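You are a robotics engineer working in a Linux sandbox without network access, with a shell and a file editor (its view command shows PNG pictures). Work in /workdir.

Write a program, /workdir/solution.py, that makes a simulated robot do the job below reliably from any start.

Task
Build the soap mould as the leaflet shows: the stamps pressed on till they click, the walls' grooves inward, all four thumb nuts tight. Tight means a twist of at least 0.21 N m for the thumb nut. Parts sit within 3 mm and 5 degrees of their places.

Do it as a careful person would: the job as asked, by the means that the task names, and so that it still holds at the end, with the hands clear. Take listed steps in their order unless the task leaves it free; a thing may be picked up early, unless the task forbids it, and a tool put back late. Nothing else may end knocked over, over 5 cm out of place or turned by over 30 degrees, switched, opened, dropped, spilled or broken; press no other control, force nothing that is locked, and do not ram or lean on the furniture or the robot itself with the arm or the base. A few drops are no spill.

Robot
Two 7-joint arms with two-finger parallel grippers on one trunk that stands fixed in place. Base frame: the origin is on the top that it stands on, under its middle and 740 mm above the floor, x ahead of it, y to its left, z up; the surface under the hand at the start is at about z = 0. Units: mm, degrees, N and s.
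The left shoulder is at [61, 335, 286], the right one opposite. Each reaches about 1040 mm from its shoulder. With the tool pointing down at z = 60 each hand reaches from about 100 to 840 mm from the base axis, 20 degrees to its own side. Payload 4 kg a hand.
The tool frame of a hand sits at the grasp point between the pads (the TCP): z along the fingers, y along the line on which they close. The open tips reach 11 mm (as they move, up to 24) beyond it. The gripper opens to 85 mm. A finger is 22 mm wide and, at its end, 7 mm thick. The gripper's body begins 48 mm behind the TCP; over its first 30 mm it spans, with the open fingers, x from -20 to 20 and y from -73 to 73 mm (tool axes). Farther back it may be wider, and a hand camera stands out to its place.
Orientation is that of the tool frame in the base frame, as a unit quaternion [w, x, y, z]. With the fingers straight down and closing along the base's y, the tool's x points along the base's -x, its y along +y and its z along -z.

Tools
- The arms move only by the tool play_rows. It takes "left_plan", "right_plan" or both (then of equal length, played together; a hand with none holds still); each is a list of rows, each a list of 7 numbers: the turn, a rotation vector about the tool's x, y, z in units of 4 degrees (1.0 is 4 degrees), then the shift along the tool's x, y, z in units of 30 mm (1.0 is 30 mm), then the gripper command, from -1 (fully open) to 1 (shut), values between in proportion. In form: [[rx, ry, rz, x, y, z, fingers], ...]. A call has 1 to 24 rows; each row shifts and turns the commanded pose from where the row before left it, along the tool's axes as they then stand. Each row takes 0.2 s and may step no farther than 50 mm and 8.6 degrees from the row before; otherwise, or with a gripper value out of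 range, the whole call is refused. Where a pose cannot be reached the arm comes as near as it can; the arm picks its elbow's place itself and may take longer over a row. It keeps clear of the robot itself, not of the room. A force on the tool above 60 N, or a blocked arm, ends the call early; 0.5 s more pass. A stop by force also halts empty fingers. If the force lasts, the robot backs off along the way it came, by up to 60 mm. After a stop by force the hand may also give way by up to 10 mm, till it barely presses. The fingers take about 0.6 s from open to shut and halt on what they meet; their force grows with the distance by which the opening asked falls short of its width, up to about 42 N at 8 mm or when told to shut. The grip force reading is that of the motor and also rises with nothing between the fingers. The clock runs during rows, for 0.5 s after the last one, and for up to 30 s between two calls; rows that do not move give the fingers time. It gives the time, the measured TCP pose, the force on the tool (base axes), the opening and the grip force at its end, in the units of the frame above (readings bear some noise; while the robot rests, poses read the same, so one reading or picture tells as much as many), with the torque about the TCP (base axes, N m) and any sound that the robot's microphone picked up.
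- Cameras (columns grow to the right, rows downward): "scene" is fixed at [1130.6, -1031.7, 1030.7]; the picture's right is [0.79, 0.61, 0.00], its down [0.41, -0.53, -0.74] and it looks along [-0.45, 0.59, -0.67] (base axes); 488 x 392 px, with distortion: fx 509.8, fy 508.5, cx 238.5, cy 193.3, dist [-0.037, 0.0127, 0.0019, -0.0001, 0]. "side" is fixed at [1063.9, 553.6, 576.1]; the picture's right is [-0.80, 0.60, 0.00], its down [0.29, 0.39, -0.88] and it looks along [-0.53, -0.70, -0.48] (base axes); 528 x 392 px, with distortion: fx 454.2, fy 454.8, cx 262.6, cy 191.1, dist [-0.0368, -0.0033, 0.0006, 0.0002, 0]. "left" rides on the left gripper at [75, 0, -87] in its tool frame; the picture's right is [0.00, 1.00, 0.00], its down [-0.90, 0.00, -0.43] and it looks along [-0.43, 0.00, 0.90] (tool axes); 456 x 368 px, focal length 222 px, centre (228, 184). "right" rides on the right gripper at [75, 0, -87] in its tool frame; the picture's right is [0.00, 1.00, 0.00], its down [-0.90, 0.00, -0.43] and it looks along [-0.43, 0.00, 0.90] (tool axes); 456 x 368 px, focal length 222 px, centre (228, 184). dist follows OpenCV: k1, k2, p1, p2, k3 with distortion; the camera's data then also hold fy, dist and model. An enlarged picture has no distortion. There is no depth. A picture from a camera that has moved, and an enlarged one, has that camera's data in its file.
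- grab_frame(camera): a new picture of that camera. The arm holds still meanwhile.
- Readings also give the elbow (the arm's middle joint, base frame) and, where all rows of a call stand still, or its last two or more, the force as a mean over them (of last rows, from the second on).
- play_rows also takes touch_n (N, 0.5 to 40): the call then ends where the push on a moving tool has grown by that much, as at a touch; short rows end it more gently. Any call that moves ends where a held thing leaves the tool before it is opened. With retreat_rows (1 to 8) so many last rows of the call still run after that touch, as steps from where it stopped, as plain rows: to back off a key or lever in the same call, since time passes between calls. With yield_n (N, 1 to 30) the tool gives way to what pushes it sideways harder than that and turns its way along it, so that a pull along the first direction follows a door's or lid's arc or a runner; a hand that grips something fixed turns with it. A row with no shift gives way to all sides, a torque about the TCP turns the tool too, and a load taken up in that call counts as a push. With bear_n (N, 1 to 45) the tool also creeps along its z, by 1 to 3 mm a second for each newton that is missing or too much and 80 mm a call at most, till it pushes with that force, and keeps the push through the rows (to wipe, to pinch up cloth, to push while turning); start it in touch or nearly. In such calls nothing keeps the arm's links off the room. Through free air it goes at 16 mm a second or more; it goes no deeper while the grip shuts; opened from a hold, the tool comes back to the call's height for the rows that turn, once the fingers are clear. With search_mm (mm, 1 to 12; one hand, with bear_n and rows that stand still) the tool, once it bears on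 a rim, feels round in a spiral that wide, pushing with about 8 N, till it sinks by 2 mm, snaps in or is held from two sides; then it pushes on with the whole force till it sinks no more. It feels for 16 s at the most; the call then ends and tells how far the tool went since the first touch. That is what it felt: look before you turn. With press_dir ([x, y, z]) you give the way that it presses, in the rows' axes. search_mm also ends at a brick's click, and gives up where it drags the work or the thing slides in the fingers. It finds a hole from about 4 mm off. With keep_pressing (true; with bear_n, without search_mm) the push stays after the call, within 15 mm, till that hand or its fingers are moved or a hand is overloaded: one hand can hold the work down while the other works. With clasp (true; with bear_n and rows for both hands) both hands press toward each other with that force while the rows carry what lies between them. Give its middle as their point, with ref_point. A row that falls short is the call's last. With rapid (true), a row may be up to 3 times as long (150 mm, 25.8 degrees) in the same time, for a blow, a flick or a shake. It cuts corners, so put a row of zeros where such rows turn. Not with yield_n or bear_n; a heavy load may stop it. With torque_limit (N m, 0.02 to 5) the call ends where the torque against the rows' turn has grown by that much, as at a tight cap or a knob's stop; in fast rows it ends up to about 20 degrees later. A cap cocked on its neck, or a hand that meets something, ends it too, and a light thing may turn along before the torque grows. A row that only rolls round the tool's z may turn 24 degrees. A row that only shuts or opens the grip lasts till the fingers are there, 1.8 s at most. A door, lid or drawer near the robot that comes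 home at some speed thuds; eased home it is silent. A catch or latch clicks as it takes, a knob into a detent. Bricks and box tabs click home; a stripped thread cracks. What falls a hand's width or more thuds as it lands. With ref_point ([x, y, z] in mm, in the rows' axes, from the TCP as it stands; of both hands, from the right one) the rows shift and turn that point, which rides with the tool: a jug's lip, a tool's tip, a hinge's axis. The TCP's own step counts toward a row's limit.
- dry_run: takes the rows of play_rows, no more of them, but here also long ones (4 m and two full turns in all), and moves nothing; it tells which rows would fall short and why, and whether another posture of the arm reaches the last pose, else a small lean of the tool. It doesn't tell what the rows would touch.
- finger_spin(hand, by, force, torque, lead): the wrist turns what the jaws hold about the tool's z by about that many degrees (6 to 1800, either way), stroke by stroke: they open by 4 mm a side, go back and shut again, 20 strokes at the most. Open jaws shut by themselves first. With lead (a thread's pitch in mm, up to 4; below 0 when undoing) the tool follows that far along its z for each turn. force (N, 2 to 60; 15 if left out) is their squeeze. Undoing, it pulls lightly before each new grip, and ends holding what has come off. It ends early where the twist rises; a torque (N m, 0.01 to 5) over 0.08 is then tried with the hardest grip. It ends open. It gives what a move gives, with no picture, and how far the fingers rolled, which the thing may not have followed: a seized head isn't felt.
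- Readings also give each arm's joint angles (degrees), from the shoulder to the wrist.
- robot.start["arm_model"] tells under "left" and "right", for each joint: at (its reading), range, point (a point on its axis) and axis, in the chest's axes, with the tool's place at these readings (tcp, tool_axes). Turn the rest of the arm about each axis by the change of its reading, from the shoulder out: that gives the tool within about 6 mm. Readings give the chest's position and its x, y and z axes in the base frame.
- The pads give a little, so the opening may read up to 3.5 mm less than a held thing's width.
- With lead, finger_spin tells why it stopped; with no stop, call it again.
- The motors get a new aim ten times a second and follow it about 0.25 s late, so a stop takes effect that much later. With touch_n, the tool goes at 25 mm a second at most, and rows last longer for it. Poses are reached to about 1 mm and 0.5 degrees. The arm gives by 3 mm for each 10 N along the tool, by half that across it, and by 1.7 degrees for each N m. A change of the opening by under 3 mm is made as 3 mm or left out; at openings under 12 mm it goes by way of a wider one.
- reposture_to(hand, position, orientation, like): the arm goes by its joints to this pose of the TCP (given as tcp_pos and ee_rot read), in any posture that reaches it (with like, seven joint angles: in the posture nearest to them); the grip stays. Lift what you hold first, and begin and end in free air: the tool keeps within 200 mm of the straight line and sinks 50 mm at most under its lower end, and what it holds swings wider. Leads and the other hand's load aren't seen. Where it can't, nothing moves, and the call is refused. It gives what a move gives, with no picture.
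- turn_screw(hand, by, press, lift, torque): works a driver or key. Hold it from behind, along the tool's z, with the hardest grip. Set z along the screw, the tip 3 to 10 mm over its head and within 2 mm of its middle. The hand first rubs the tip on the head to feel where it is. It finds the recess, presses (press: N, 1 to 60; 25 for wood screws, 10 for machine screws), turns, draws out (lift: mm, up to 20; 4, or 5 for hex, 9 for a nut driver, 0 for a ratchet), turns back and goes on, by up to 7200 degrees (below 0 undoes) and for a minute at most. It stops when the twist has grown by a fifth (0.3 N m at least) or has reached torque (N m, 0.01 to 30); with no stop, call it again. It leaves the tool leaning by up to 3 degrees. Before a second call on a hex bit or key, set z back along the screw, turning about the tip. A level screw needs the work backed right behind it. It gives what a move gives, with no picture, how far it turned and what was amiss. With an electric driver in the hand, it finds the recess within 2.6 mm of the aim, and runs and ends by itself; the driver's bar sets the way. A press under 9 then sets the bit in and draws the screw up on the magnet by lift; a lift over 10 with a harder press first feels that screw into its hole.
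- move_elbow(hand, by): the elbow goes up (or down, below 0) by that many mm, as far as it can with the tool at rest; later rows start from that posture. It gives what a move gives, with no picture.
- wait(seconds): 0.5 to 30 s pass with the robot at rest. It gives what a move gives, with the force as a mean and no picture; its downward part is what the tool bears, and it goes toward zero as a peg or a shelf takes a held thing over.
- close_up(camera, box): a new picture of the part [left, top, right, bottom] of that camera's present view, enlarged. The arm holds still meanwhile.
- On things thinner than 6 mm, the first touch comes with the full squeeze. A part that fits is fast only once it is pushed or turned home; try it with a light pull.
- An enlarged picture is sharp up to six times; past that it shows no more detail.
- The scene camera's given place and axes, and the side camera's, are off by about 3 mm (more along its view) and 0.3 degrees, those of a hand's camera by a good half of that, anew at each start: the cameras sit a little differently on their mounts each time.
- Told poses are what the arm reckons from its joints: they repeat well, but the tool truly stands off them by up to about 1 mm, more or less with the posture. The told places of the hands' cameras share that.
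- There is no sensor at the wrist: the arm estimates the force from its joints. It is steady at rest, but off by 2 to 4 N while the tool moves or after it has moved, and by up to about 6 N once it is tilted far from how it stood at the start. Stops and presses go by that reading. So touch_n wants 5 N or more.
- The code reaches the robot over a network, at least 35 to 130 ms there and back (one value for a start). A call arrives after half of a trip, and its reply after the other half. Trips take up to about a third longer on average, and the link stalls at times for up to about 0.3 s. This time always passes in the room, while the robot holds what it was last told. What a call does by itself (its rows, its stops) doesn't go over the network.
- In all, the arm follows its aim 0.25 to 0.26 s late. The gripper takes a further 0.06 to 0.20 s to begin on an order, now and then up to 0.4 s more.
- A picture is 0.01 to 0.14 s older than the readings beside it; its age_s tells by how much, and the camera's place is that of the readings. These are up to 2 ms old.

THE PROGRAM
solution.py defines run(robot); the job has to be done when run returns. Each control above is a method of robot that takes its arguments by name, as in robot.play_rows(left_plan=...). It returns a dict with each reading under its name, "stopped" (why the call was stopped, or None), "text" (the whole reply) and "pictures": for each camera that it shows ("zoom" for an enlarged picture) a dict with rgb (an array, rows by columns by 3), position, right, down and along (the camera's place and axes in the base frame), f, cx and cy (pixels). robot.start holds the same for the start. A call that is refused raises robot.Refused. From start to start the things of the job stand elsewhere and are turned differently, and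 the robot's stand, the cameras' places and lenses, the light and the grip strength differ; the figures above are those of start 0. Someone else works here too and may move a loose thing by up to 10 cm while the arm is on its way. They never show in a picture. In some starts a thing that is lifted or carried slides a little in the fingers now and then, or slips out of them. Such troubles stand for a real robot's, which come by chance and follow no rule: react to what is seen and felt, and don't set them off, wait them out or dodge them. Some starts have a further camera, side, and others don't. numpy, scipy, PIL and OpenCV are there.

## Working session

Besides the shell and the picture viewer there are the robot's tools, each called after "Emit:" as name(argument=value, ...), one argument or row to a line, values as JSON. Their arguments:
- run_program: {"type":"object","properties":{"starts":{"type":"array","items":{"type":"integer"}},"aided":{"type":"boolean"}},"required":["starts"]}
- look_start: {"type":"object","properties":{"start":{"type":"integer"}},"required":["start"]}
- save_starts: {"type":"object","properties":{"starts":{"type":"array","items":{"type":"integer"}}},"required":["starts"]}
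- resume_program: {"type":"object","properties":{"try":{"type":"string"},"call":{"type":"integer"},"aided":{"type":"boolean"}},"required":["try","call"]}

Start 0 reads:
time_s: 0.0
left_tcp_pos: [536.8, 81.0, 304.8]
left_ee_rot: [-0.002, 0.0, 1.0, 0.002]
left_ft_force: [0.0, 0.0, 0.0]
left_torque: [0.0, 0.0, 0.0]
left_opening: 85.2
left_gripper_force: 0.1
left_joint angles: [13.1, 35.4, -29.1, 61.6, 16.4, 87.0, 141.5]
left_elbow: [295.9, 280.9, 631.0]
right_tcp_pos: [490.2, -433.6, 330.6]
right_ee_rot: [0.0, 0.0, 1.0, 0.0]
right_ft_force: [0.0, 0.0, 0.0]
right_torque: [0.0, 0.0, 0.0]
right_opening: 85.2
right_gripper_force: 0.1
right_joint angles: [26.7, 26.0, 64.0, 81.6, -23.3, 86.6, -143.7]
right_elbow: [233.9, -253.0, 660.9]
chest position: [-0.0, 0.2, 285.7]
chest axes: [[1.0, -0.0003, 0.0], [0.0003, 1.0, 0.0], [0.0, 0.0, 1.0]]
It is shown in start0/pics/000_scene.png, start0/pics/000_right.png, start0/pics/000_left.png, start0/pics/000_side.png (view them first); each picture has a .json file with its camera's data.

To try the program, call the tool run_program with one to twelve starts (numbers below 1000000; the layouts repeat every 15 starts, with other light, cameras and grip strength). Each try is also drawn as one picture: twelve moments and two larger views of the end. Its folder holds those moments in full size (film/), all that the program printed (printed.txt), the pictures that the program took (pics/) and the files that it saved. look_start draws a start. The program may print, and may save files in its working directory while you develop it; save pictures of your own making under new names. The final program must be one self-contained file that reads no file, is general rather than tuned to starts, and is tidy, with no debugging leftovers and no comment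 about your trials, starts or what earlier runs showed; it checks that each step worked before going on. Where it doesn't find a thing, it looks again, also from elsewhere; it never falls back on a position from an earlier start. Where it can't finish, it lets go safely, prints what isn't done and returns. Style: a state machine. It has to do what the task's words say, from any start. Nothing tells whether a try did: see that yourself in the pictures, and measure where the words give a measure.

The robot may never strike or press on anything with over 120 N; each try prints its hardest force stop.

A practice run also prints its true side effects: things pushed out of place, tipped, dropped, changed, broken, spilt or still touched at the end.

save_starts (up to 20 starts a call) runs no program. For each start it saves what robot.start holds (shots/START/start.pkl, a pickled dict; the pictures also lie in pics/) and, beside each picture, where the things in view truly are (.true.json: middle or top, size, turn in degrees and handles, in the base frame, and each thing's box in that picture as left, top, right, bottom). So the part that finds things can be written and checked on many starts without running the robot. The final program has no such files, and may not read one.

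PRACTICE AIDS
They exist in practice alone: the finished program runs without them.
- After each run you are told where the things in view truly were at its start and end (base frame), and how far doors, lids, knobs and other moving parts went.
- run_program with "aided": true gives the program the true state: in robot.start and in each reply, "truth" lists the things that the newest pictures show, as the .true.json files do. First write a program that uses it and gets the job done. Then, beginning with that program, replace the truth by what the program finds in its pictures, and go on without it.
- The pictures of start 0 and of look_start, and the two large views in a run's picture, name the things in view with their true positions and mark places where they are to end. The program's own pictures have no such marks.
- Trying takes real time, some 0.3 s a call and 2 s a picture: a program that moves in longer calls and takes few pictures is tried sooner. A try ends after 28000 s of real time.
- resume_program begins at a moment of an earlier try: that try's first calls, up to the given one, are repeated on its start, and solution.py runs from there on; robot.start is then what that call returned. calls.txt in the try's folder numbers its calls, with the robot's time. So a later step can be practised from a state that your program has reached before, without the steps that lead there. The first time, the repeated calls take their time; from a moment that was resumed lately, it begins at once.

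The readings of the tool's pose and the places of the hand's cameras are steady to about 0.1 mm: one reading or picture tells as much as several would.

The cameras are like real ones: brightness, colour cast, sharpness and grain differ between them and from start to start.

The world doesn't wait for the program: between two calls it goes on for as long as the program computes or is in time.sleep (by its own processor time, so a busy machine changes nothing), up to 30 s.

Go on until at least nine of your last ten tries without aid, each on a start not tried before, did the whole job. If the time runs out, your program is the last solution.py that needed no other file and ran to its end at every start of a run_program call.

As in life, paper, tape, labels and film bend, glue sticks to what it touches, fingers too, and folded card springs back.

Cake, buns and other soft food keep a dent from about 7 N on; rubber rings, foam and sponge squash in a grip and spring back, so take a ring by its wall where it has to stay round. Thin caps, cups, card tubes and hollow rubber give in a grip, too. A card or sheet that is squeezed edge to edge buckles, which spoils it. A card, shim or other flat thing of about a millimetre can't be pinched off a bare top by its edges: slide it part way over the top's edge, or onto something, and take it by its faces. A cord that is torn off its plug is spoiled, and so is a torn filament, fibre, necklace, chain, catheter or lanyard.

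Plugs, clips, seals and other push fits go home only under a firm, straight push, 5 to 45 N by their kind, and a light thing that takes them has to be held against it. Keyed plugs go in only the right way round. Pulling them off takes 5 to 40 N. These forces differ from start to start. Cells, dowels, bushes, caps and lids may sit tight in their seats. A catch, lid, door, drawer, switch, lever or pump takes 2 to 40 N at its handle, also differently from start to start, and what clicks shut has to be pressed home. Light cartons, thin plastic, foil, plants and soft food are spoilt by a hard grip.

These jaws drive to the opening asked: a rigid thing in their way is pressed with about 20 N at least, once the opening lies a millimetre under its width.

```bash
cd /workdir; ls -laR . | head -50; cat start0/pics/*.json; nproc; free -g; python3 -V
```

```text
.:
total 16
drwxr-xr-x  4 agent agent 4096 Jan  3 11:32 .
drwxr-xr-x 22 root  root  4096 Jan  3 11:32 ..
drwxr-xr-x  2 agent agent 4096 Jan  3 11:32 pics
drwxr-xr-x  3 agent agent 4096 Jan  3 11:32 start0

./pics:
total 8
drwxr-xr-x 2 agent agent 4096 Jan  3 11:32 .
drwxr-xr-x 4 agent agent 4096 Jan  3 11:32 ..

./start0:
total 12
drwxr-xr-x 3 agent agent 4096 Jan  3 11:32 .
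drwxr-xr-x 4 agent agent 4096 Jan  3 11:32 ..
drwxr-xr-x 2 agent agent 4096 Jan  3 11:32 pics

./start0/pics:
total 1212
drwxr-xr-x 2 agent agent   4096 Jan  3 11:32 .
drwxr-xr-x 3 agent agent   4096 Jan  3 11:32 ..
-rw-r--r-- 1 agent agent    190 Jan  1  1970 000_left.json
-rw-r--r-- 1 agent agent 276355 Jan  1  1970 000_left.png
-rw-r--r-- 1 agent agent    195 Jan  1  1970 000_right.json
-rw-r--r-- 1 agent agent 260607 Jan  1  1970 000_right.png
-rw-r--r-- 1 agent agent    276 Jan  1  1970 000_scene.json
-rw-r--r-- 1 agent agent 341201 Jan  1  1970 000_scene.png
-rw-r--r-- 1 agent agent    273 Jan  1  1970 000_side.json
-rw-r--r-- 1 agent agent 330764 Jan  1  1970 000_side.png
{"position": [460.7, 83.2, 392.2], "right": [0.002, 1.0, 0.0015], "down": [0.9041, -0.0025, 0.4272], "along": [0.4272, 0.0006, -0.9041], "f": 222.5, "cx": 228.0, "cy": 184.0, "age_s": 0.051}{"position": [415.0, -433.9, 418.3], "right": [0.0017, 1.0, -0.0018], "down": [0.9025, -0.0008, 0.4306], "along": [0.4306, -0.0024, -0.9025], "f": 222.5, "cx": 228.0, "cy": 184.0, "age_s": 0.054}{"position": [1130.6, -1031.7, 1030.7], "right": [0.7944, 0.6074, 0.0], "down": [0.4075, -0.5329, -0.7416], "along": [-0.4505, 0.5891, -0.6708], "f": 509.8, "cx": 238.5, "cy": 193.3, "fy": 508.5, "dist": [-0.037, 0.0127, 0.0019, -0.0001, 0], "model": "radial", "age_s": 0.028}{"position": [1063.9, 553.6, 576.1], "right": [-0.7978, 0.6029, 0.0], "down": [0.2919, 0.3862, -0.875], "along": [-0.5276, -0.6981, -0.484], "f": 454.2, "cx": 262.6, "cy": 191.1, "fy": 454.8, "dist": [-0.0368, -0.0033, 0.0006, 0.0002, 0], "model": "radial", "age_s": 0.041}2
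               total        used        free      shared  buff/cache   available
Mem:               3           0           3           0           0           3
Swap:              0           0           0
Python 3.13.15
```

View /workdir/start0/pics/000_scene.png

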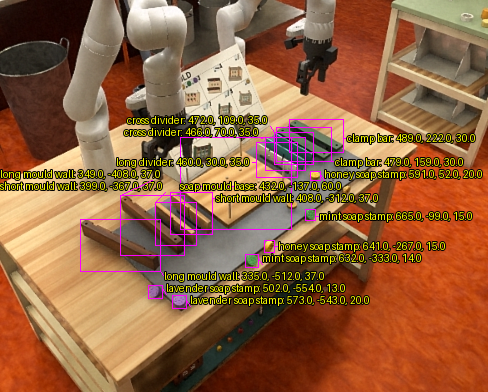

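View /workdir/start0/pics/000_right.png

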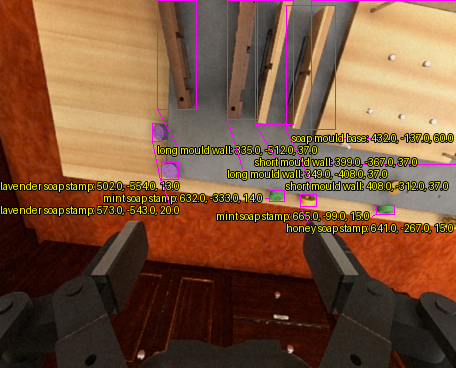

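View /workdir/start0/pics/000_left.png

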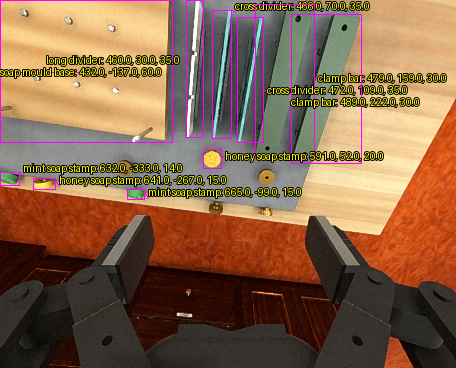

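View /workdir/start0/pics/000_side.png

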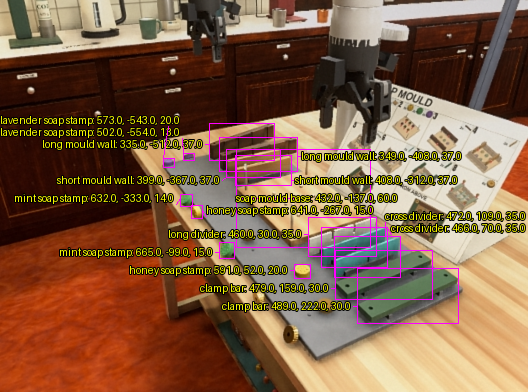

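Emit:
save_starts(
  starts=[0,1,2,3,4,5,6,7,8,9,10,11,12,13,14],
)

```text
shots/0: start.pkl, pics/000_scene.true.json, pics/000_right.true.json, pics/000_left.true.json, pics/000_side.true.json
shots/1: start.pkl, pics/000_scene.true.json, pics/000_right.true.json, pics/000_left.true.json, pics/000_side.true.json
shots/2: start.pkl, pics/000_scene.true.json, pics/000_right.true.json, pics/000_left.true.json, pics/000_side.true.json
shots/3: start.pkl, pics/000_scene.true.json, pics/000_right.true.json, pics/000_left.true.json, pics/000_side.true.json
shots/4: start.pkl, pics/000_scene.true.json, pics/000_right.true.json, pics/000_left.true.json, pics/000_side.true.json
shots/5: start.pkl, pics/000_scene.true.json, pics/000_right.true.json, pics/000_left.true.json, pics/000_side.true.json
shots/6: start.pkl, pics/000_scene.true.json, pics/000_right.true.json, pics/000_left.true.json, pics/000_side.true.json
shots/7: start.pkl, pics/000_scene.true.json, pics/000_right.true.json, pics/000_left.true.json, pics/000_side.true.json
shots/8: start.pkl, pics/000_scene.true.json, pics/000_right.true.json, pics/000_left.true.json, pics/000_side.true.json
shots/9: start.pkl, pics/000_scene.true.json, pics/000_right.true.json, pics/000_left.true.json, pics/000_side.true.json
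shots/10: start.pkl, pics/000_scene.true.json, pics/000_right.true.json, pics/000_left.true.json, pics/000_side.true.json
shots/11: start.pkl, pics/000_scene.true.json, pics/000_right.true.json, pics/000_left.true.json, pics/000_side.true.json
shots/12: start.pkl, pics/000_scene.true.json, pics/000_right.true.json, pics/000_left.true.json, pics/000_side.true.json
shots/13: start.pkl, pics/000_scene.true.json, pics/000_right.true.json, pics/000_left.true.json, pics/000_side.true.json
shots/14: start.pkl, pics/000_scene.true.json, pics/000_right.true.json, pics/000_left.true.json, pics/000_side.true.json
```

```bash
cd /workdir; ls -R shots | head -40; cat shots/0/pics/*scene*.true.json; pip list 2>/dev/null
```

```text
shots:
0
1
10
11
12
13
14
2
3
4
5
6
7
8
9

shots/0:
pics
start.pkl

shots/0/pics:
000_left.json
000_left.png
000_left.true.json
000_right.json
000_right.png
000_right.true.json
000_scene.json
000_scene.png
000_scene.true.json
000_side.json
000_side.png
000_side.true.json

shots/1:
pics
start.pkl

shots/1/pics:
{"time_s": 0.0, "things": [{"name": "soap mould base", "centre": [432.0, -137.0, 60.0], "size": [260.0, 210.0, 91.0], "yaw": 81.0, "tilt": 0, "foot_top_z": [14.0, 105.0], "box": [180, 137, 291, 229]}, {"name": "long mould wall", "centre": [335.0, -512.0, 37.0], "size": [244.0, 21.0, 45.0], "yaw": 6.0, "tilt": 0, "foot_top_z": [14.0, 59.0], "box": [80, 219, 160, 271]}, {"name": "short mould wall", "centre": [399.0, -367.0, 37.0], "size": [159.0, 12.0, 45.0], "yaw": 171.0, "tilt": 0, "foot_top_z": [14.0, 59.0], "box": [155, 202, 196, 245]}, {"name": "long mould wall", "centre": [349.0, -408.0, 37.0], "size": [244.0, 21.0, 45.0], "yaw": -7.0, "tilt": 0, "foot_top_z": [14.0, 59.0], "box": [120, 195, 184, 255]}, {"name": "short mould wall", "centre": [408.0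, -312.0, 37.0], "size": [159.0, 12.0, 45.0], "yaw": 171.0, "tilt": 0, "foot_top_z": [14.0, 59.0], "box": [170, 192, 212, 234]}, {"name": "long divider", "centre": [460.0, 30.0, 35.0], "size": [170.0, 4.0, 42.0], "yaw": 171.0, "tilt": 0, "foot_top_z": [14.0, 56.0], "box": [256, 142, 297, 177]}, {"name": "cross divider", "centre": [466.0, 70.0, 35.0], "size": [159.0, 4.0, 42.0], "yaw": 171.0, "tilt": 0, "foot_top_z": [14.0, 56.0], "box": [265, 137, 305, 170]}, {"name": "clamp bar", "centre": [479.0, 159.0, 30.0], "size": [204.0, 36.0, 12.0], "yaw": 171.0, "tilt": 0, "foot_top_z": [24.0, 36.0], "box": [276, 127, 331, 161]}, {"name": "cross divider", "centre": [472.0, 109.0, 35.0], "size": [159.0, 4.0, 42.0], "yaw": 171.0, "tilt": 0, "foot_top_z": [14.0, 56.0], "box": [274, 132, 313, 164]}, {"name": "clamp bar", "centre": [489.0, 222.0, 30.0], "size": [204.0, 36.0, 12.0], "yaw": 171.0, "tilt": 0, "foot_top_z": [24.0, 36.0], "box": [289, 119, 343, 152]}, {"name": "lavender soap stamp", "centre": [502.0, -554.0, 13.0], "size": [30.0, 30.0, 12.0], "yaw": 168.0, "tilt": 34, "foot_top_z": [-1.0, 27.0], "box": [148, 285, 162, 298]}, {"name": "mint soap stamp", "centre": [665.0, -99.0, 15.0], "size": [30.0, 30.0, 12.0], "yaw": -166.0, "tilt": 47, "foot_top_z": [-3.0, 32.0], "box": [305, 209, 315, 220]}, {"name": "honey soap stamp", "centre": [641.0, -267.0, 15.0], "size": [30.0, 30.0, 12.0], "yaw": -93.0, "tilt": 90, "foot_top_z": [0.0, 30.0], "box": [264, 240, 274, 252]}, {"name": "honey soap stamp", "centre": [591.0, 52.0, 20.0], "size": [30.0, 30.0, 12.0], "yaw": 46.0, "tilt": 0, "foot_top_z": [14.0, 26.0], "box": [310, 171, 320, 180]}, {"name": "mint soap stamp", "centre": [632.0, -333.0, 14.0], "size": [30.0, 30.0, 12.0], "yaw": -111.0, "tilt": 39, "foot_top_z": [-2.0, 30.0],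 "box": [245, 254, 258, 267]}, {"name": "lavender soap stamp", "centre": [573.0, -543.0, 20.0], "size": [30.0, 30.0, 12.0], "yaw": 53.0, "tilt": 0, "foot_top_z": [14.0, 26.0], "box": [172, 295, 186, 308]}]}
```

```bash
cd /workdir; cat > mont.py <<'E'
import sys
from PIL import Image, ImageDraw
def mont(files, out, cols=3, scale=1.0, labels=None):
    ims=[Image.open(f).convert('RGB') if isinstance(f,str) else Image.fromarray(f) for f in files]
    ims=[i.resize((int(i.width*scale),int(i.height*scale)),Image.LANCZOS) for i in ims]
    w=max(i.width for i in ims);h=max(i.height for i in ims)
    rows=(len(ims)+cols-1)//cols
    M=Image.new('RGB',(w*cols,h*rows))
    for k,i in enumerate(ims):
        M.paste(i,((k%cols)*w,(k//cols)*h))
        t=labels[k] if labels else (files[k][-32:] if isinstance(files[k],str) else str(k))
        ImageDraw.Draw(M).text(((k%cols)*w+3,(k//cols)*h+3),t,fill=(255,255,0))
    M.save(out)
if __name__=='__main__':
    mont(sys.argv[4:],sys.argv[1],int(sys.argv[2]),float(sys.argv[3]))
E
mkdir -p v
python3 mont.py v/a.png 3 1 shots/{0,1,2,3,4,5,6,7,8}/pics/000_scene.png
python3 mont.py v/b.png 3 1 shots/{9,10,11,12,13,14}/pics/000_scene.png
python3 - <<'E'
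import pickle,json
s=pickle.load(open('shots/0/start.pkl','rb'))
for k,v in s.items():
    if k=='pictures':
        for c,p in v.items(): print(c,{a:(b if a!='rgb' else b.shape) for a,b in p.items()})
    else: print(k,':',v)
E
python3 -c "
import cv2,scipy,numpy;print(cv2.__version__,scipy.__version__,numpy.__version__)"
```

```text
stopped : None
text : time_s: 0.0
left_tcp_pos: [536.8, 81.0, 304.8]
left_ee_rot: [-0.002, 0.0, 1.0, 0.002]
left_ft_force: [0.0, 0.0, 0.0]
left_torque: [0.0, 0.0, 0.0]
left_opening: 85.2
left_gripper_force: 0.1
left_joint angles: [13.1, 35.4, -29.1, 61.6, 16.4, 87.0, 141.5]
left_elbow: [295.9, 280.9, 631.0]
right_tcp_pos: [490.2, -433.6, 330.6]
right_ee_rot: [0.0, 0.0, 1.0, 0.0]
right_ft_force: [0.0, 0.0, 0.0]
right_torque: [0.0, 0.0, 0.0]
right_opening: 85.2
right_gripper_force: 0.1
right_joint angles: [26.7, 26.0, 64.0, 81.6, -23.3, 86.6, -143.7]
right_elbow: [233.9, -253.0, 660.9]
chest position: [-0.0, 0.2, 285.7]
chest axes: [[1.0, -0.0003, 0.0], [0.0003, 1.0, 0.0], [0.0, 0.0, 1.0]]
time_s : 0.0
left_tcp_pos : [536.8, 81.0, 304.8]
left_ee_rot : [-0.002, 0.0, 1.0, 0.002]
left_ft_force : [0.0, 0.0, 0.0]
left_torque : [0.0, 0.0, 0.0]
left_opening : 85.2
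left_gripper_force : 0.1
left_joint angles : [13.1, 35.4, -29.1, 61.6, 16.4, 87.0, 141.5]
left_elbow : [295.9, 280.9, 631.0]
right_tcp_pos : [490.2, -433.6, 330.6]
right_ee_rot : [0.0, 0.0, 1.0, 0.0]
right_ft_force : [0.0, 0.0, 0.0]
right_torque : [0.0, 0.0, 0.0]
right_opening : 85.2
right_gripper_force : 0.1
right_joint angles : [26.7, 26.0, 64.0, 81.6, -23.3, 86.6, -143.7]
right_elbow : [233.9, -253.0, 660.9]
chest position : [-0.0, 0.2, 285.7]
chest axes : [[1.0, -0.0003, 0.0], [0.0003, 1.0, 0.0], [0.0, 0.0, 1.0]]
scene {'position': array([ 1130.6, -1031.7,  1030.7]), 'right': array([0.7944, 0.6074, 0.    ]), 'down': array([ 0.4075, -0.5329, -0.7416]), 'along': array([-0.4505,  0.5891, -0.6708]), 'f': 509.8, 'cx': 238.5, 'cy': 193.3, 'fy': 508.5, 'dist': array([-0.037 ,  0.0127,  0.0019, -0.0001,  0.    ]), 'model': 'radial', 'age_s': 0.028, 'rgb': (392, 488, 3)}
right {'position': array([ 415. , -433.9,  418.3]), 'right': array([ 0.0017,  1.    , -0.0018]), 'down': array([ 9.025e-01, -8.000e-04,  4.306e-01]), 'along': array([ 0.4306, -0.0024, -0.9025]), 'f': 222.5, 'cx': 228.0, 'cy': 184.0, 'age_s': 0.054, 'rgb': (368, 456, 3)}
left {'position': array([460.7,  83.2, 392.2]), 'right': array([0.002 , 1.    , 0.0015]), 'down': array([ 0.9041, -0.0025,  0.4272]), 'along': array([ 4.272e-01,  6.000e-04, -9.041e-01]), 'f': 222.5, 'cx': 228.0, 'cy': 184.0, 'age_s': 0.051, 'rgb': (368, 456, 3)}
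side {'position': array([1063.9,  553.6,  576.1]), 'right': array([-0.7978,  0.6029,  0.    ]), 'down': array([ 0.2919,  0.3862, -0.875 ]), 'along': array([-0.5276, -0.6981, -0.484 ]), 'f': 454.2, 'cx': 262.6, 'cy': 191.1, 'fy': 454.8, 'dist': array([-0.0368, -0.0033,  0.0006,  0.0002,  0.    ]), 'model': 'radial', 'age_s': 0.041, 'rgb': (392, 528, 3)}
arm_model : {'left': {'at': [13.13, 35.37, -29.14, 61.61, 16.4, 86.98, 141.45], 'range': [[-175.0, 175.0], [-126.0, 126.0], [-175.0, 175.0], [2.0, 145.0], [-175.0, 175.0], [-117.0, 117.0], [-175.0, 175.0]], 'point': [[60.0, 330.0, -128.3], [61.2, 335.2, 0.0], [181.3, 313.8, 171.6], [296.2, 281.3, 344.9], [455.2, 146.8, 334.8], [537.8, 80.8, 328.7], [537.1, 81.1, 161.3]], 'axis': [[0.0, 0.0, -1.0], [0.2271, 0.9739, 0.0], [0.5638, -0.1315, 0.8154], [0.585, 0.7605, -0.2819], [0.7809, -0.622, -0.0572], [0.623, 0.7822, -0.0001], [-0.0035, 0.0027, -1.0]], 'slides': [False, False, False, False, False, False, False], 'tcp': [536.6, 81.5, 19.2], 'tool_axes': [[-1.0, -0.0003, 0.0035], [-0.0002, 1.0, 0.0027], [-0.0035, 0.0027, -1.0]]}, 'right': {'at': [26.68, 26.05, 64.0, 81.6, -23.27, 86.57, -143.71], 'range': [[-175.0, 175.0], [-126.0, 126.0], [-175.0, 175.0], [2.0, 145.0], [-175.0, 175.0], [-117.0, 117.0], [-175.0, 175.0]], 'point': [[60.0, -330.0, -128.3], [62.4, -334.8, 0.0], [147.8, -299.0, 189.0], [233.7, -252.7, 375.5], [404.8, -371.0, 360.7], [490.1, -433.5, 354.4], [490.3, -433.4, 187.0]], 'axis': [[0.0, 0.0, 1.0], [-0.449, 0.8935, 0.0], [-0.3924, -0.1972, -0.8984], [0.5247, 0.7543, -0.3947], [-0.8047, 0.5907, 0.0592], [0.5917, 0.8061, -0.0003], [-0.0004, 0.0006, 1.0]], 'slides': [False, False, False, False, False, False, False], 'tcp': [490.4, -433.5, 44.9], 'tool_axes': [[-1.0, -0.0002, -0.0004], [-0.0002, 1.0, -0.0006],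 [0.0004, -0.0006, -1.0]]}}
4.12.0 1.16.1 2.3.5
```

View /workdir/v/a.png

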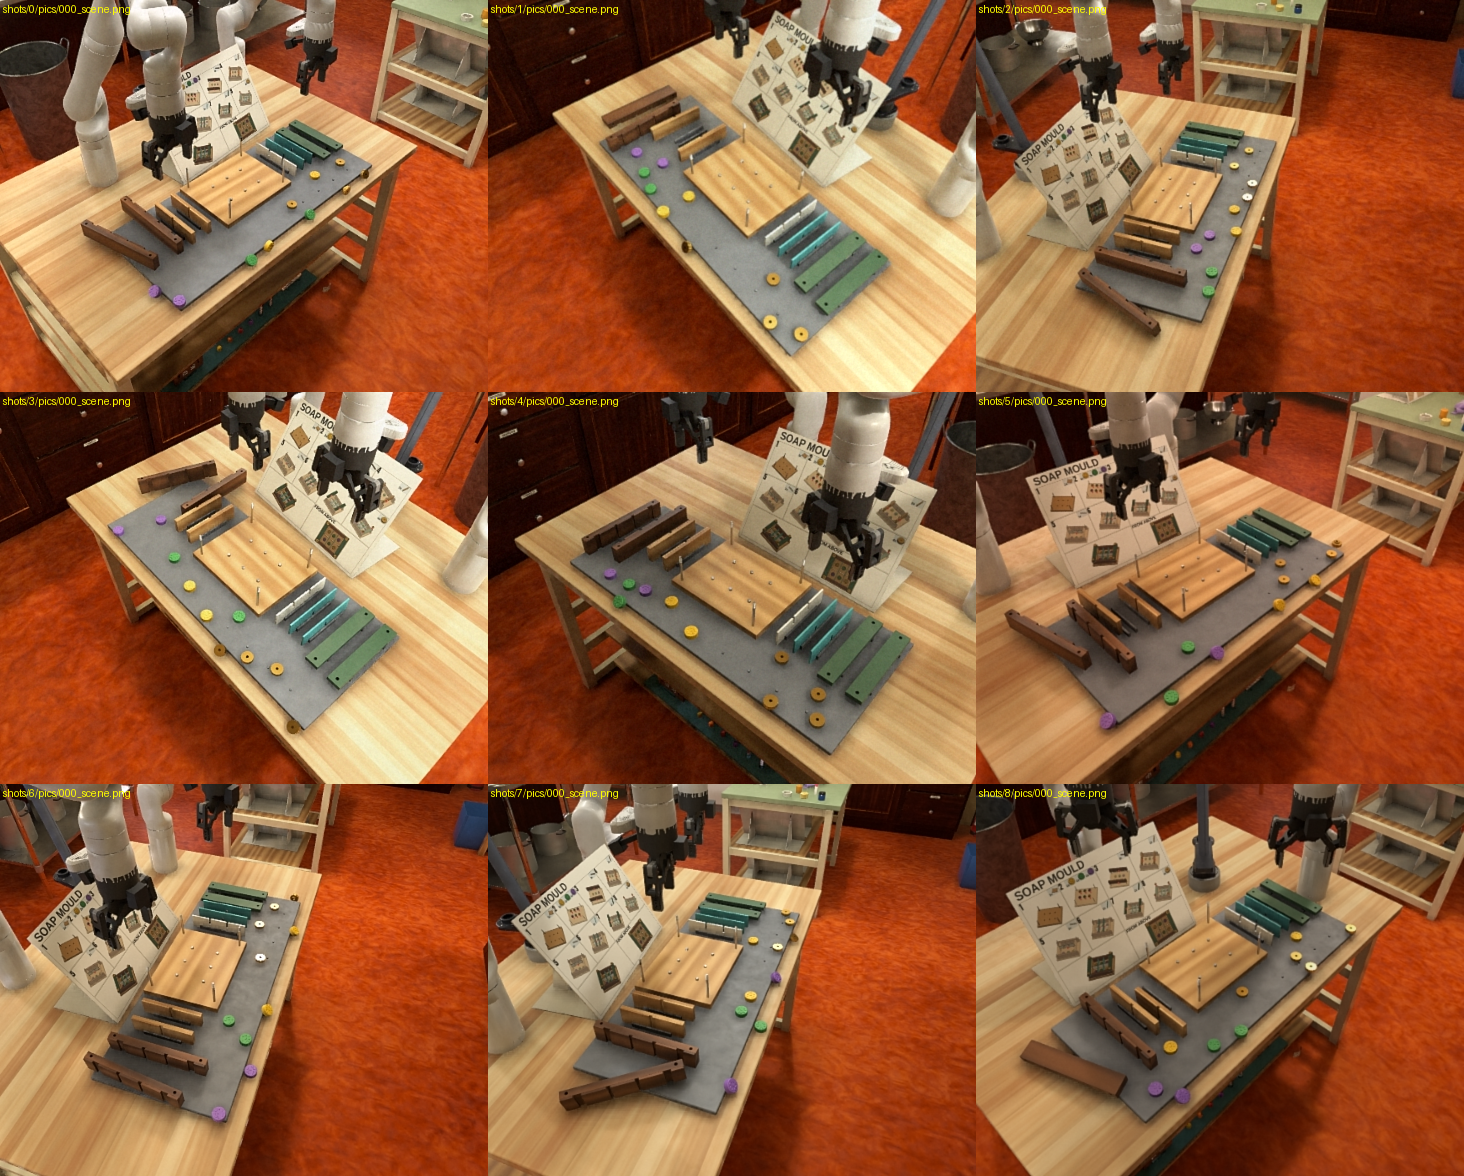

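View /workdir/v/b.png

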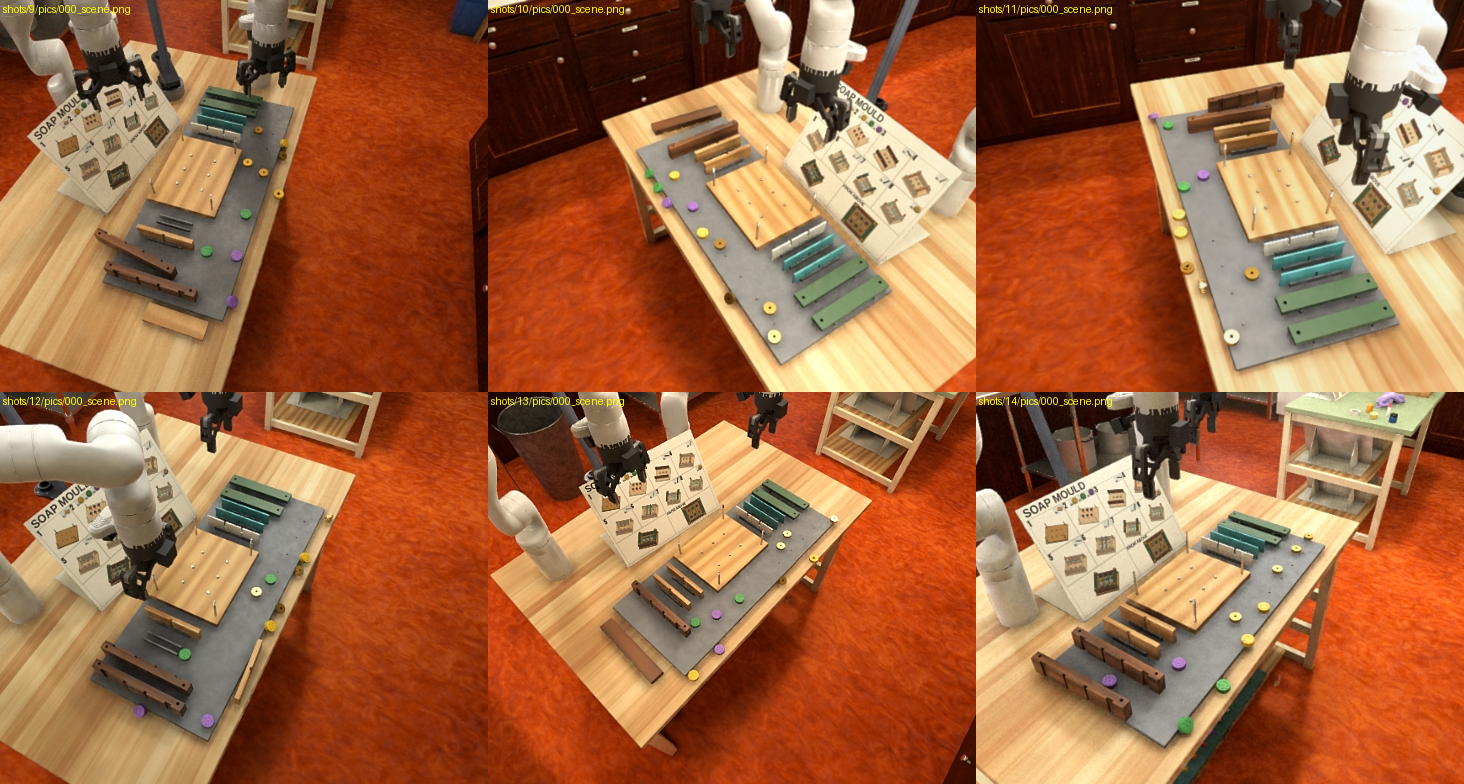

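```bash
cd /workdir; python3 - <<'E'
import json,glob,pickle,numpy as np
for s in range(15):
    T={}
    for f in sorted(glob.glob(f'shots/{s}/pics/*.true.json')):
        j=json.load(open(f))
        for k in j:
            if k not in('things','time_s'): print(k,j[k])
        for t in j['things']:
            T[(t['name'],tuple(t['centre']))]=t
    st=pickle.load(open(f'shots/{s}/start.pkl','rb'))
    print('==',s,list(st['pictures']),st['left_tcp_pos'],st['right_tcp_pos'],st['chest position'])
    for k in sorted(T):
        t=T[k]
        if 'divider' in t['name'] or 'clamp' in t['name']:
            if t['tilt']==0: continue
        print('  ',t['name'][:14],[int(v) for v in t['centre']],int(t['yaw']),t['tilt'],[int(v) for v in t['foot_top_z']],{a:b for a,b in t.items() if a not in('name','centre','size','yaw','tilt','foot_top_z','box')} or '')
E
```

```text
== 0 ['scene', 'right', 'left', 'side'] [536.8, 81.0, 304.8] [490.2, -433.6, 330.6] [-0.0, 0.2, 285.7]
   honey soap sta [591, 52, 20] 46 0 [14, 26] 
   honey soap sta [641, -267, 15] -93 90 [0, 30] 
   lavender soap  [502, -554, 13] 168 34 [-1, 27] 
   lavender soap  [573, -543, 20] 53 0 [14, 26] 
   long mould wal [335, -512, 37] 6 0 [14, 59] 
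   long mould wal [349, -408, 37] -7 0 [14, 59] 
   mint soap stam [632, -333, 14] -111 39 [-2, 30] 
   mint soap stam [665, -99, 15] -166 47 [-3, 32] 
   short mould wa [399, -367, 37] 171 0 [14, 59] 
   short mould wa [408, -312, 37] 171 0 [14, 59] 
   soap mould bas [432, -137, 60] 81 0 [14, 105] 
== 1 ['scene', 'right', 'left', 'side'] [420.0, 186.8, 370.4] [426.5, -171.8, 299.3] [0.1, -0.0, 285.8]
   honey soap sta [639, -2, 20] 100 0 [14, 26] 
   honey soap sta [715, 9, 20] -168 0 [14, 26] 
   lavender soap  [649, -140, 20] 104 0 [14, 26] 
   lavender soap  [696, -212, 20] 17 0 [14, 26] 
   long mould wal [610, -403, 11] -171 90 [0, 21] 
   long mould wal [637, -286, 37] 12 0 [14, 59] 
   mint soap stam [707, -133, 20] 100 0 [14, 26] 
   mint soap stam [714, -73, 20] -19 0 [14, 26] 
   short mould wa [525, -141, 37] -170 0 [14, 59] 
   short mould wa [556, -250, 37] -172 0 [14, 59] 
   soap mould bas [492, 32, 60] 100 0 [14, 105] 
== 2 ['scene', 'right', 'left', 'side'] [418.6, 190.0, 283.5] [360.4, -108.4, 359.0] [-0.1, -0.1, 285.8]
   honey soap sta [667, -1, 20] 89 0 [14, 26] 
   honey soap sta [696, -85, 20] 170 0 [14, 26] 
   lavender soap  [614, -178, 20] -157 0 [14, 26] 
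   lavender soap  [632, -121, 20] 56 0 [14, 26] 
   long mould wal [499, -405, 33] -20 12 [0, 65] 
   long mould wal [506, -293, 37] -2 0 [14, 59] 
   mint soap stam [677, -244, 20] -162 0 [14, 26] 
   mint soap stam [688, -305, 20] -176 0 [14, 26] 
   short mould wa [484, -226, 37] 179 0 [14, 59] 
   short mould wa [485, -170, 37] 179 0 [14, 59] 
   soap mould bas [485, 6, 60] 89 0 [14, 105] 
== 3 ['scene', 'right', 'left', 'side'] [429.7, 162.6, 343.1] [445.5, -113.5, 289.9] [0.1, 0.0, 285.8]
   honey soap sta [661, -51, 20] -93 0 [14, 26] 
   honey soap sta [674, 48, 20] 83 0 [14, 26] 
   lavender soap  [605, -302, 20] 119 0 [14, 26] 
   lavender soap  [724, -334, 20] 9 0 [14, 26] 
   long mould wal [423, -293, 37] -171 0 [14, 59] 
   long mould wal [475, -425, 34] -20 11 [0, 68] 
   mint soap stam [612, 96, 20] 29 0 [14, 26] 
   mint soap stam [645, -156, 20] 16 0 [14, 26] 
   short mould wa [503, -192, 37] -174 0 [14, 59] 
   short mould wa [509, -248, 37] -174 0 [14, 59] 
   soap mould bas [483, -17, 60] 96 0 [14, 105] 
== 4 ['scene', 'right', 'left', 'side'] [497.6, 219.0, 303.0] [494.0, -226.3, 300.9] [0.1, 0.0, 285.8]
   honey soap sta [645, -94, 20] -82 0 [14, 26] 
   honey soap sta [656, 8, 20] 100 0 [14, 26] 
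   lavender soap  [676, -163, 20] -76 0 [14, 26] 
   lavender soap  [720, -264, 20] 104 0 [14, 26] 
   long mould wal [567, -332, 37] -166 0 [14, 59] 
   long mould wal [615, -402, 37] 12 0 [14, 59] 
   mint soap stam [699, -203, 20] -161 0 [14, 26] 
   mint soap stam [742, -170, 15] 104 44 [0, 30] 
   short mould wa [524, -219, 37] -166 0 [14, 59] 
   short mould wa [537, -274, 37] -166 0 [14, 59] 
   soap mould bas [481, -49, 60] 104 0 [14, 105] 
== 5 ['scene', 'right', 'left', 'side'] [483.5, 248.2, 307.9] [445.6, -112.1, 285.0] [-0.1, 0.1, 285.8]
   honey soap sta [700, 78, 15] -128 51 [-5, 35] 
   honey soap sta [719, 220, 13] -46 33 [-3, 30] 
   lavender soap  [629, -402, 13] -61 34 [-3, 30] 
   lavender soap  [681, -138, 14] -132 43 [-5, 33] 
   long mould wal [377, -363, 37] 8 0 [14, 59] 
   long mould wal [458, -279, 37] 175 0 [14, 59] 
   mint soap stam [625, -171, 20] -173 0 [14, 26] 
   mint soap stam [681, -282, 6] -20 0 [0, 12] 
   short mould wa [398, -233, 37] 177 0 [14, 59] 
   short mould wa [454, -159, 37] 175 0 [14, 59] 
   soap mould bas [469, 17, 60] 85 0 [14, 105] 
== 6 ['scene', 'right', 'left', 'side'] [429.6, 164.8, 330.9] [490.4, -233.1, 312.8] [0.0, -0.2, 285.9]
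   honey soap sta [641, 251, 14] 172 39 [-3, 30] 
   honey soap sta [721, -60, 15] 94 45 [-3, 32] 
   lavender soap  [772, -358, 20] -9 0 [14, 26] 
   lavender soap  [773, -229, 6] -173 0 [0, 12] 
   long mould wal [570, -400, 37] -171 0 [14, 59] 
   long mould wal [575, -320, 37] -165 0 [14, 59] 
   mint soap stam [658, -146, 20] 132 0 [14, 26] 
   mint soap stam [722, -170, 20] -17 0 [14, 26] 
   short mould wa [530, -208, 37] -165 0 [14, 59] 
   short mould wa [544, -263, 37] -165 0 [14, 59] 
   soap mould bas [483, -39, 60] 105 0 [14, 105] 
== 7 ['scene', 'right', 'left', 'side'] [432.3, 156.5, 283.3] [430.5, -162.1, 312.8] [0.0, 0.0, 285.9]
   honey soap sta [602, 113, 20] -19 0 [14, 26] 
   honey soap sta [617, -130, 20] -110 0 [14, 26] 
   lavender soap  [601, -396, 15] -163 49 [-3, 34] 
   lavender soap  [676, -39, 14] 43 44 [-5, 34] 
   long mould wal [393, -436, 35] -157 9 [0, 69] 
   long mould wal [404, -327, 37] 168 0 [14, 59] 
   mint soap stam [599, -185, 20] -43 0 [14, 26] 
   mint soap stam [649, -215, 6] -103 0 [0, 12] 
   short mould wa [402, -262, 37] 168 0 [14, 59] 
   short mould wa [414, -207, 37] 168 0 [14, 59] 
   soap mould bas [448, -34, 60] 78 0 [14, 105] 
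== 8 ['scene', 'right', 'left', 'side'] [416.9, 194.0, 349.9] [414.3, -199.8, 381.0] [-0.2, -0.1, 285.7]
   honey soap sta [282, 245, 20] 171 0 [14, 26] 
   honey soap sta [630, -86, 20] 53 0 [14, 26] 
   lavender soap  [730, -113, 20] 135 0 [14, 26] 
   lavender soap  [743, -59, 13] -172 32 [-3, 29] 
   long mould wal [589, -205, 37] -135 0 [14, 59] 
   long mould wal [674, -291, 20] 65 81 [0, 41] 
   mint soap stam [591, 71, 20] -80 0 [14, 26] 
   mint soap stam [627, 9, 20] -89 0 [14, 26] 
   short mould wa [533, -170, 37] -135 0 [14, 59] 
   short mould wa [543, -110, 37] -135 0 [14, 59] 
   soap mould bas [369, -7, 60] 135 0 [14, 105] 
== 9 ['scene', 'right', 'left', 'side'] [428.6, 166.1, 310.1] [421.9, -182.5, 377.3] [-0.0, -0.0, 285.8]
   honey soap sta [394, 272, 15] -42 44 [-1, 30] 
   honey soap sta [563, 171, 6] -164 180 [0, 12] 
   lavender soap  [708, -22, 20] -125 0 [14, 26] 
   lavender soap  [817, -77, 14] 176 45 [-5, 34] 
   long mould wal [609, -269, 37] 41 0 [14, 59] 
   long mould wal [700, -250, 37] -130 0 [14, 59] 
   mint soap stam [599, 50, 20] -122 0 [14, 26] 
   mint soap stam [667, -91, 20] 123 0 [14, 26] 
   short mould wa [594, -181, 37] -130 0 [14, 59] 
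   short mould wa [807, -223, 6] -130 90 [0, 12] 
   soap mould bas [413, -35, 60] 140 0 [14, 105] 
== 10 ['scene', 'right', 'left', 'side'] [452.0, 81.3, 365.5] [378.0, -262.0, 381.6] [-0.1, 0.1, 285.8]
   honey soap sta [541, -285, 20] 38 0 [14, 26] 
   honey soap sta [625, -73, 20] 33 0 [14, 26] 
   lavender soap  [582, -158, 20] 34 0 [14, 26] 
   lavender soap  [621, -225, 14] 91 37 [-3, 30] 
   long mould wal [331, -469, 11] 160 90 [0, 21] 
   long mould wal [378, -330, 37] 166 0 [14, 59] 
   mint soap stam [586, -351, 15] 42 48 [-5, 34] 
   mint soap stam [603, -288, 14] -93 43 [-3, 31] 
   short mould wa [379, -264, 37] 166 0 [14, 59] 
   short mould wa [392, -210, 37] 166 0 [14, 59] 
   soap mould bas [432, -39, 60] 76 0 [14, 105] 
== 11 ['scene', 'right', 'left', 'side'] [392.7, 239.7, 350.7] [440.3, -131.2, 325.1] [0.1, 0.0, 285.9]
   honey soap sta [675, 95, 6] -116 0 [0, 12] 
   honey soap sta [681, 41, 6] -92 0 [0, 12] 
   lavender soap  [623, -79, 20] 141 0 [14, 26] 
   lavender soap  [771, -348, 14] 130 36 [-2, 29] 
   long mould wal [493, -401, 37] 21 0 [14, 59] 
   long mould wal [547, -298, 37] -165 0 [14, 59] 
   mint soap stam [671, -38, 20] -124 0 [14, 26] 
   mint soap stam [723, -289, 20] 33 0 [14, 26] 
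   short mould wa [503, -186, 37] -165 0 [14, 59] 
   short mould wa [517, -240, 37] -165 0 [14, 59] 
   soap mould bas [456, -16, 60] 105 0 [14, 105] 
== 12 ['scene', 'right', 'left', 'side'] [426.2, 173.1, 322.3] [486.9, -241.5, 305.2] [0.1, 0.1, 285.8]
   honey soap sta [694, -105, 14] 48 39 [-4, 32] 
   honey soap sta [701, 142, 13] 101 36 [-2, 29] 
   lavender soap  [501, -434, 14] -111 42 [-3, 31] 
   lavender soap  [657, -391, 20] 74 0 [14, 26] 
   long mould wal [468, -344, 37] -2 0 [14, 59] 
   long mould wal [477, -392, 37] 179 0 [14, 59] 
   mint soap stam [532, -270, 20] 154 0 [14, 26] 
   mint soap stam [640, 26, 20] 108 0 [14, 26] 
   short mould wa [466, -210, 37] 179 0 [14, 59] 
   short mould wa [693, -244, 23] -87 0 [0, 45] 
   soap mould bas [469, -34, 60] 89 0 [14, 105] 
== 13 ['scene', 'right', 'left', 'side'] [468.7, 274.2, 343.4] [347.5, -144.8, 388.3] [0.0, 0.0, 285.8]
   honey soap sta [667, -337, 6] 110 0 [0, 12] 
   honey soap sta [744, 228, 6] -109 180 [0, 12] 
   lavender soap  [608, -151, 20] -101 0 [14, 26] 
   lavender soap  [680, -232, 6] -111 0 [0, 12] 
   long mould wal [460, -241, 37] 174 0 [14, 59] 
   long mould wal [470, -389, 11] 173 90 [0, 21] 
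   mint soap stam [572, -211, 20] 68 0 [14, 26] 
   mint soap stam [633, -63, 20] -43 0 [14, 26] 
   short mould wa [452, -176, 37] 174 0 [14, 59] 
   short mould wa [457, -121, 37] 174 0 [14, 59] 
   soap mould bas [472, 55, 60] 84 0 [14, 105] 
== 14 ['scene', 'right', 'left', 'side'] [364.5, 96.5, 364.2] [420.7, -184.8, 370.0] [0.2, 0.0, 285.9]
   honey soap sta [605, -60, 20] 34 0 [14, 26] 
   honey soap sta [611, -179, 20] 51 0 [14, 26] 
   lavender soap  [400, -411, 20] -4 0 [14, 26] 
   lavender soap  [505, -307, 20] 55 0 [14, 26] 
   long mould wal [360, -453, 37] 176 0 [14, 59] 
   long mould wal [387, -364, 37] 173 0 [14, 59] 
   mint soap stam [587, -428, 15] -164 49 [-3, 33] 
   mint soap stam [611, -309, 6] -124 0 [0, 12] 
   short mould wa [380, -299, 37] 173 0 [14, 59] 
   short mould wa [387, -244, 37] 173 0 [14, 59] 
   soap mould bas [407, -69, 60] 83 0 [14, 105] 
```

Emit:
look_start(
  start=14,
)

```text
time_s: 0.0
left_tcp_pos: [364.5, 96.5, 364.2]
left_ee_rot: [0.001, -0.002, 1.0, -0.002]
left_ft_force: [0.0, 0.0, 0.0]
left_torque: [0.0, 0.0, 0.0]
left_opening: 85.3
left_gripper_force: 0.1
left_joint angles: [17.6, 11.0, -24.5, 84.8, 4.5, 85.0, 137.7]
left_elbow: [136.1, 311.9, 699.2]
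right_tcp_pos: [420.7, -184.8, 370.0]
right_ee_rot: [0.0, -0.001, 1.0, 0.001]
right_ft_force: [0.0, 0.0, 0.0]
right_torque: [0.0, 0.0, 0.0]
right_opening: 85.3
right_gripper_force: 0.1
right_joint angles: [-18.5, 17.1, -55.1, 82.2, 13.9, 87.8, 144.1]
right_elbow: [169.9, -374.9, 690.1]
chest position: [0.2, 0.0, 285.9]
chest axes: [[1.0, 0.0004, 0.0], [-0.0004, 1.0, 0.0], [0.0, 0.0, 1.0]]
pictures: runs/002_start14/pics/000_scene.png, runs/002_start14/pics/000_right.png, runs/002_start14/pics/000_left.png, runs/002_start14/pics/000_side.png
```

```bash
cd /workdir; cat > solution.py <<'E'
import numpy as np, pickle
from PIL import Image
def run(robot):
    print([m for m in dir(robot) if not m.startswith('_')])
    r=robot.play_rows(left_plan=[[0,0,0,0,1,-1,-1]]*5,right_plan=[[0,0,0,0,-1,-1,-1]]*5)
    print(r['text'], r.keys(), list(r['pictures']))
    print(r.get('truth'))
    for b in ([30,60,210,220],[30,70,130,160],[100,60,190,140],[50,140,140,225],[130,110,210,190]):
        r=robot.close_up(camera='scene',box=b)
        print(r['text'], {k:(v if k!='rgb' else v.shape) for k,v in r['pictures']['zoom'].items()})
E
```

```text
(no output)
```

Emit:
run_program(
  starts=[14],
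  aided=true,
)

```text
start 14: the program ran to its end; ended at 2 s after 6 calls; force stops 0; side effects: none; picture: runs/003_start14/film.png
truly, at the start (base frame, mm): soap mould base middle [407.0, -69.0, 60.0], turned 83.0 degrees; long mould wall middle [360.0, -453.0, 37.0], turned 176.0 degrees; short mould wall middle [380.0, -299.0, 37.0], turned 173.0 degrees; long mould wall middle [387.0, -364.0, 37.0], turned 173.0 degrees; short mould wall middle [387.0, -244.0, 37.0], turned 173.0 degrees; long divider middle [431.0, 99.0, 35.0], turned 173.0 degrees; cross divider middle [436.0, 139.0, 35.0], turned 173.0 degrees; clamp bar middle [447.0, 228.0, 30.0], turned 173.0 degrees; cross divider middle [441.0, 179.0, 35.0], turned 173.0 degrees; clamp bar middle [455.0, 292.0, 30.0], turned 173.0 degrees; lavender soap stamp middle [400.0, -411.0, 20.0], turned -4.0 degrees; mint soap stamp middle [611.0, -309.0, 6.0], turned -124.0 degrees; honey soap stamp middle [611.0, -179.0, 20.0], turned 51.0 degrees; honey soap stamp middle [605.0, -60.0, 20.0], turned 34.0 degrees; mint soap stamp middle [587.0, -428.0, 15.0], turned -164.0 degrees; lavender soap stamp middle [505.0, -307.0, 20.0], turned 55.0 degrees
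truly, at the end (base frame, mm): soap mould base middle [407.0, -69.0, 60.0], turned 83.0 degrees; long mould wall middle [360.0, -453.0, 37.0], turned 176.0 degrees; short mould wall middle [380.0, -299.0, 37.0], turned 173.0 degrees; long mould wall middle [387.0, -364.0, 37.0], turned 173.0 degrees; short mould wall middle [387.0, -244.0, 37.0], turned 173.0 degrees; long divider middle [431.0, 99.0, 35.0], turned 173.0 degrees; cross divider middle [436.0, 139.0, 35.0], turned 173.0 degrees; clamp bar middle [447.0, 228.0, 30.0], turned 173.0 degrees; cross divider middle [441.0, 179.0, 35.0], turned 173.0 degrees; clamp bar middle [455.0, 292.0, 30.0], turned 173.0 degrees; lavender soap stamp middle [400.0, -411.0, 20.0], turned -4.0 degrees; mint soap stamp middle [611.0, -309.0, 6.0], turned -124.0 degrees; honey soap stamp middle [611.0, -179.0, 20.0], turned 51.0 degrees; honey soap stamp middle [605.0, -60.0, 20.0], turned 34.0 degrees; mint soap stamp middle [587.0, -428.0, 15.0], turned -164.0 degrees; lavender soap stamp middle [505.0, -307.0, 20.0], turned 55.0 degrees
'name': 'clamp bar', 'centre': [455.0, 292.0, 30.0], 'size': [204.0, 36.0, 12.0], 'yaw': 173.0, 'tilt': 0, 'foot_top_z': [24.0, 36.0]}, {'name': 'lavender soap stamp', 'centre': [400.0, -411.0, 20.0], 'size': [30.0, 30.0, 12.0], 'yaw': -4.0, 'tilt': 0, 'foot_top_z': [14.0, 26.0]}, {'name': 'mint soap stamp', 'centre': [611.0, -309.0, 6.0], 'size': [30.0, 30.0, 12.0], 'yaw': -124.0, 'tilt': 0, 'foot_top_z': [0.0, 12.0]}, {'name': 'honey soap stamp', 'centre': [611.0, -179.0, 20.0], 'size': [30.0, 30.0, 12.0], 'yaw': 51.0, 'tilt': 0, 'foot_top_z': [14.0, 26.0]}, {'name': 'honey soap stamp', 'centre': [605.0, -60.0, 20.0], 'size': [30.0, 30.0, 12.0], 'yaw': 34.0, 'tilt': 0, 'foot_top_z': [14.0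, 26.0]}, {'name': 'mint soap stamp', 'centre': [587.0, -428.0, 15.0], 'size': [30.0, 30.0, 12.0], 'yaw': -164.0, 'tilt': 49, 'foot_top_z': [-3.0, 33.0]}, {'name': 'lavender soap stamp', 'centre': [505.0, -307.0, 20.0], 'size': [30.0, 30.0, 12.0], 'yaw': 55.0, 'tilt': 0, 'foot_top_z': [14.0, 26.0]}]
2.41 times; it has an f, cx and cy of its own {'position': array([ 834.4, -816.2,  737.8]), 'right': array([0.9008, 0.4343, 0.    ]), 'down': array([ 0.2748, -0.57  , -0.7744]), 'along': array([-0.3363,  0.6975, -0.6327]), 'f': 1035.6, 'cx': 532.8, 'cy': 327.0, 'age_s': 0.046, 'rgb': (392, 488, 3)}
4.26 times; it has an f, cx and cy of its own {'position': array([ 834.4, -816.2,  737.8]), 'right': array([0.9008, 0.4343, 0.    ]), 'down': array([ 0.2748, -0.57  , -0.7744]), 'along': array([-0.3363,  0.6975, -0.6327]), 'f': 1831.0, 'cx': 925.8, 'cy': 534.6, 'age_s': 0.019, 'rgb': (392, 488, 3)}
4.81 times; it has an f, cx and cy of its own {'position': array([ 834.4, -816.2,  737.8]), 'right': array([0.9008, 0.4343, 0.    ]), 'down': array([ 0.2748, -0.57  , -0.7744]), 'along': array([-0.3363,  0.6975, -0.6327]), 'f': 2066.9, 'cx': 697.0, 'cy': 649.5, 'age_s': 0.036, 'rgb': (392, 488, 3)}
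4.56 times; it has an f, cx and cy of its own {'position': array([ 834.4, -816.2,  737.8]), 'right': array([0.9008, 0.4343, 0.    ]), 'down': array([ 0.2748, -0.57  , -0.7744]), 'along': array([-0.3363,  0.6975, -0.6327]), 'f': 1959.0, 'cx': 902.4, 'cy': 246.2, 'age_s': 0.029, 'rgb': (392, 488, 3)}
4.85 times; it has an f, cx and cy of its own {'position': array([ 834.4, -816.2,  737.8]), 'right': array([0.9008, 0.4343, 0.    ]), 'down': array([ 0.2748, -0.57  , -0.7744]), 'along': array([-0.3363,  0.6975, -0.6327]), 'f': 2084.1, 'cx': 577.6, 'cy': 407.6, 'age_s': 0.046, 'rgb': (392, 488, 3)}
```

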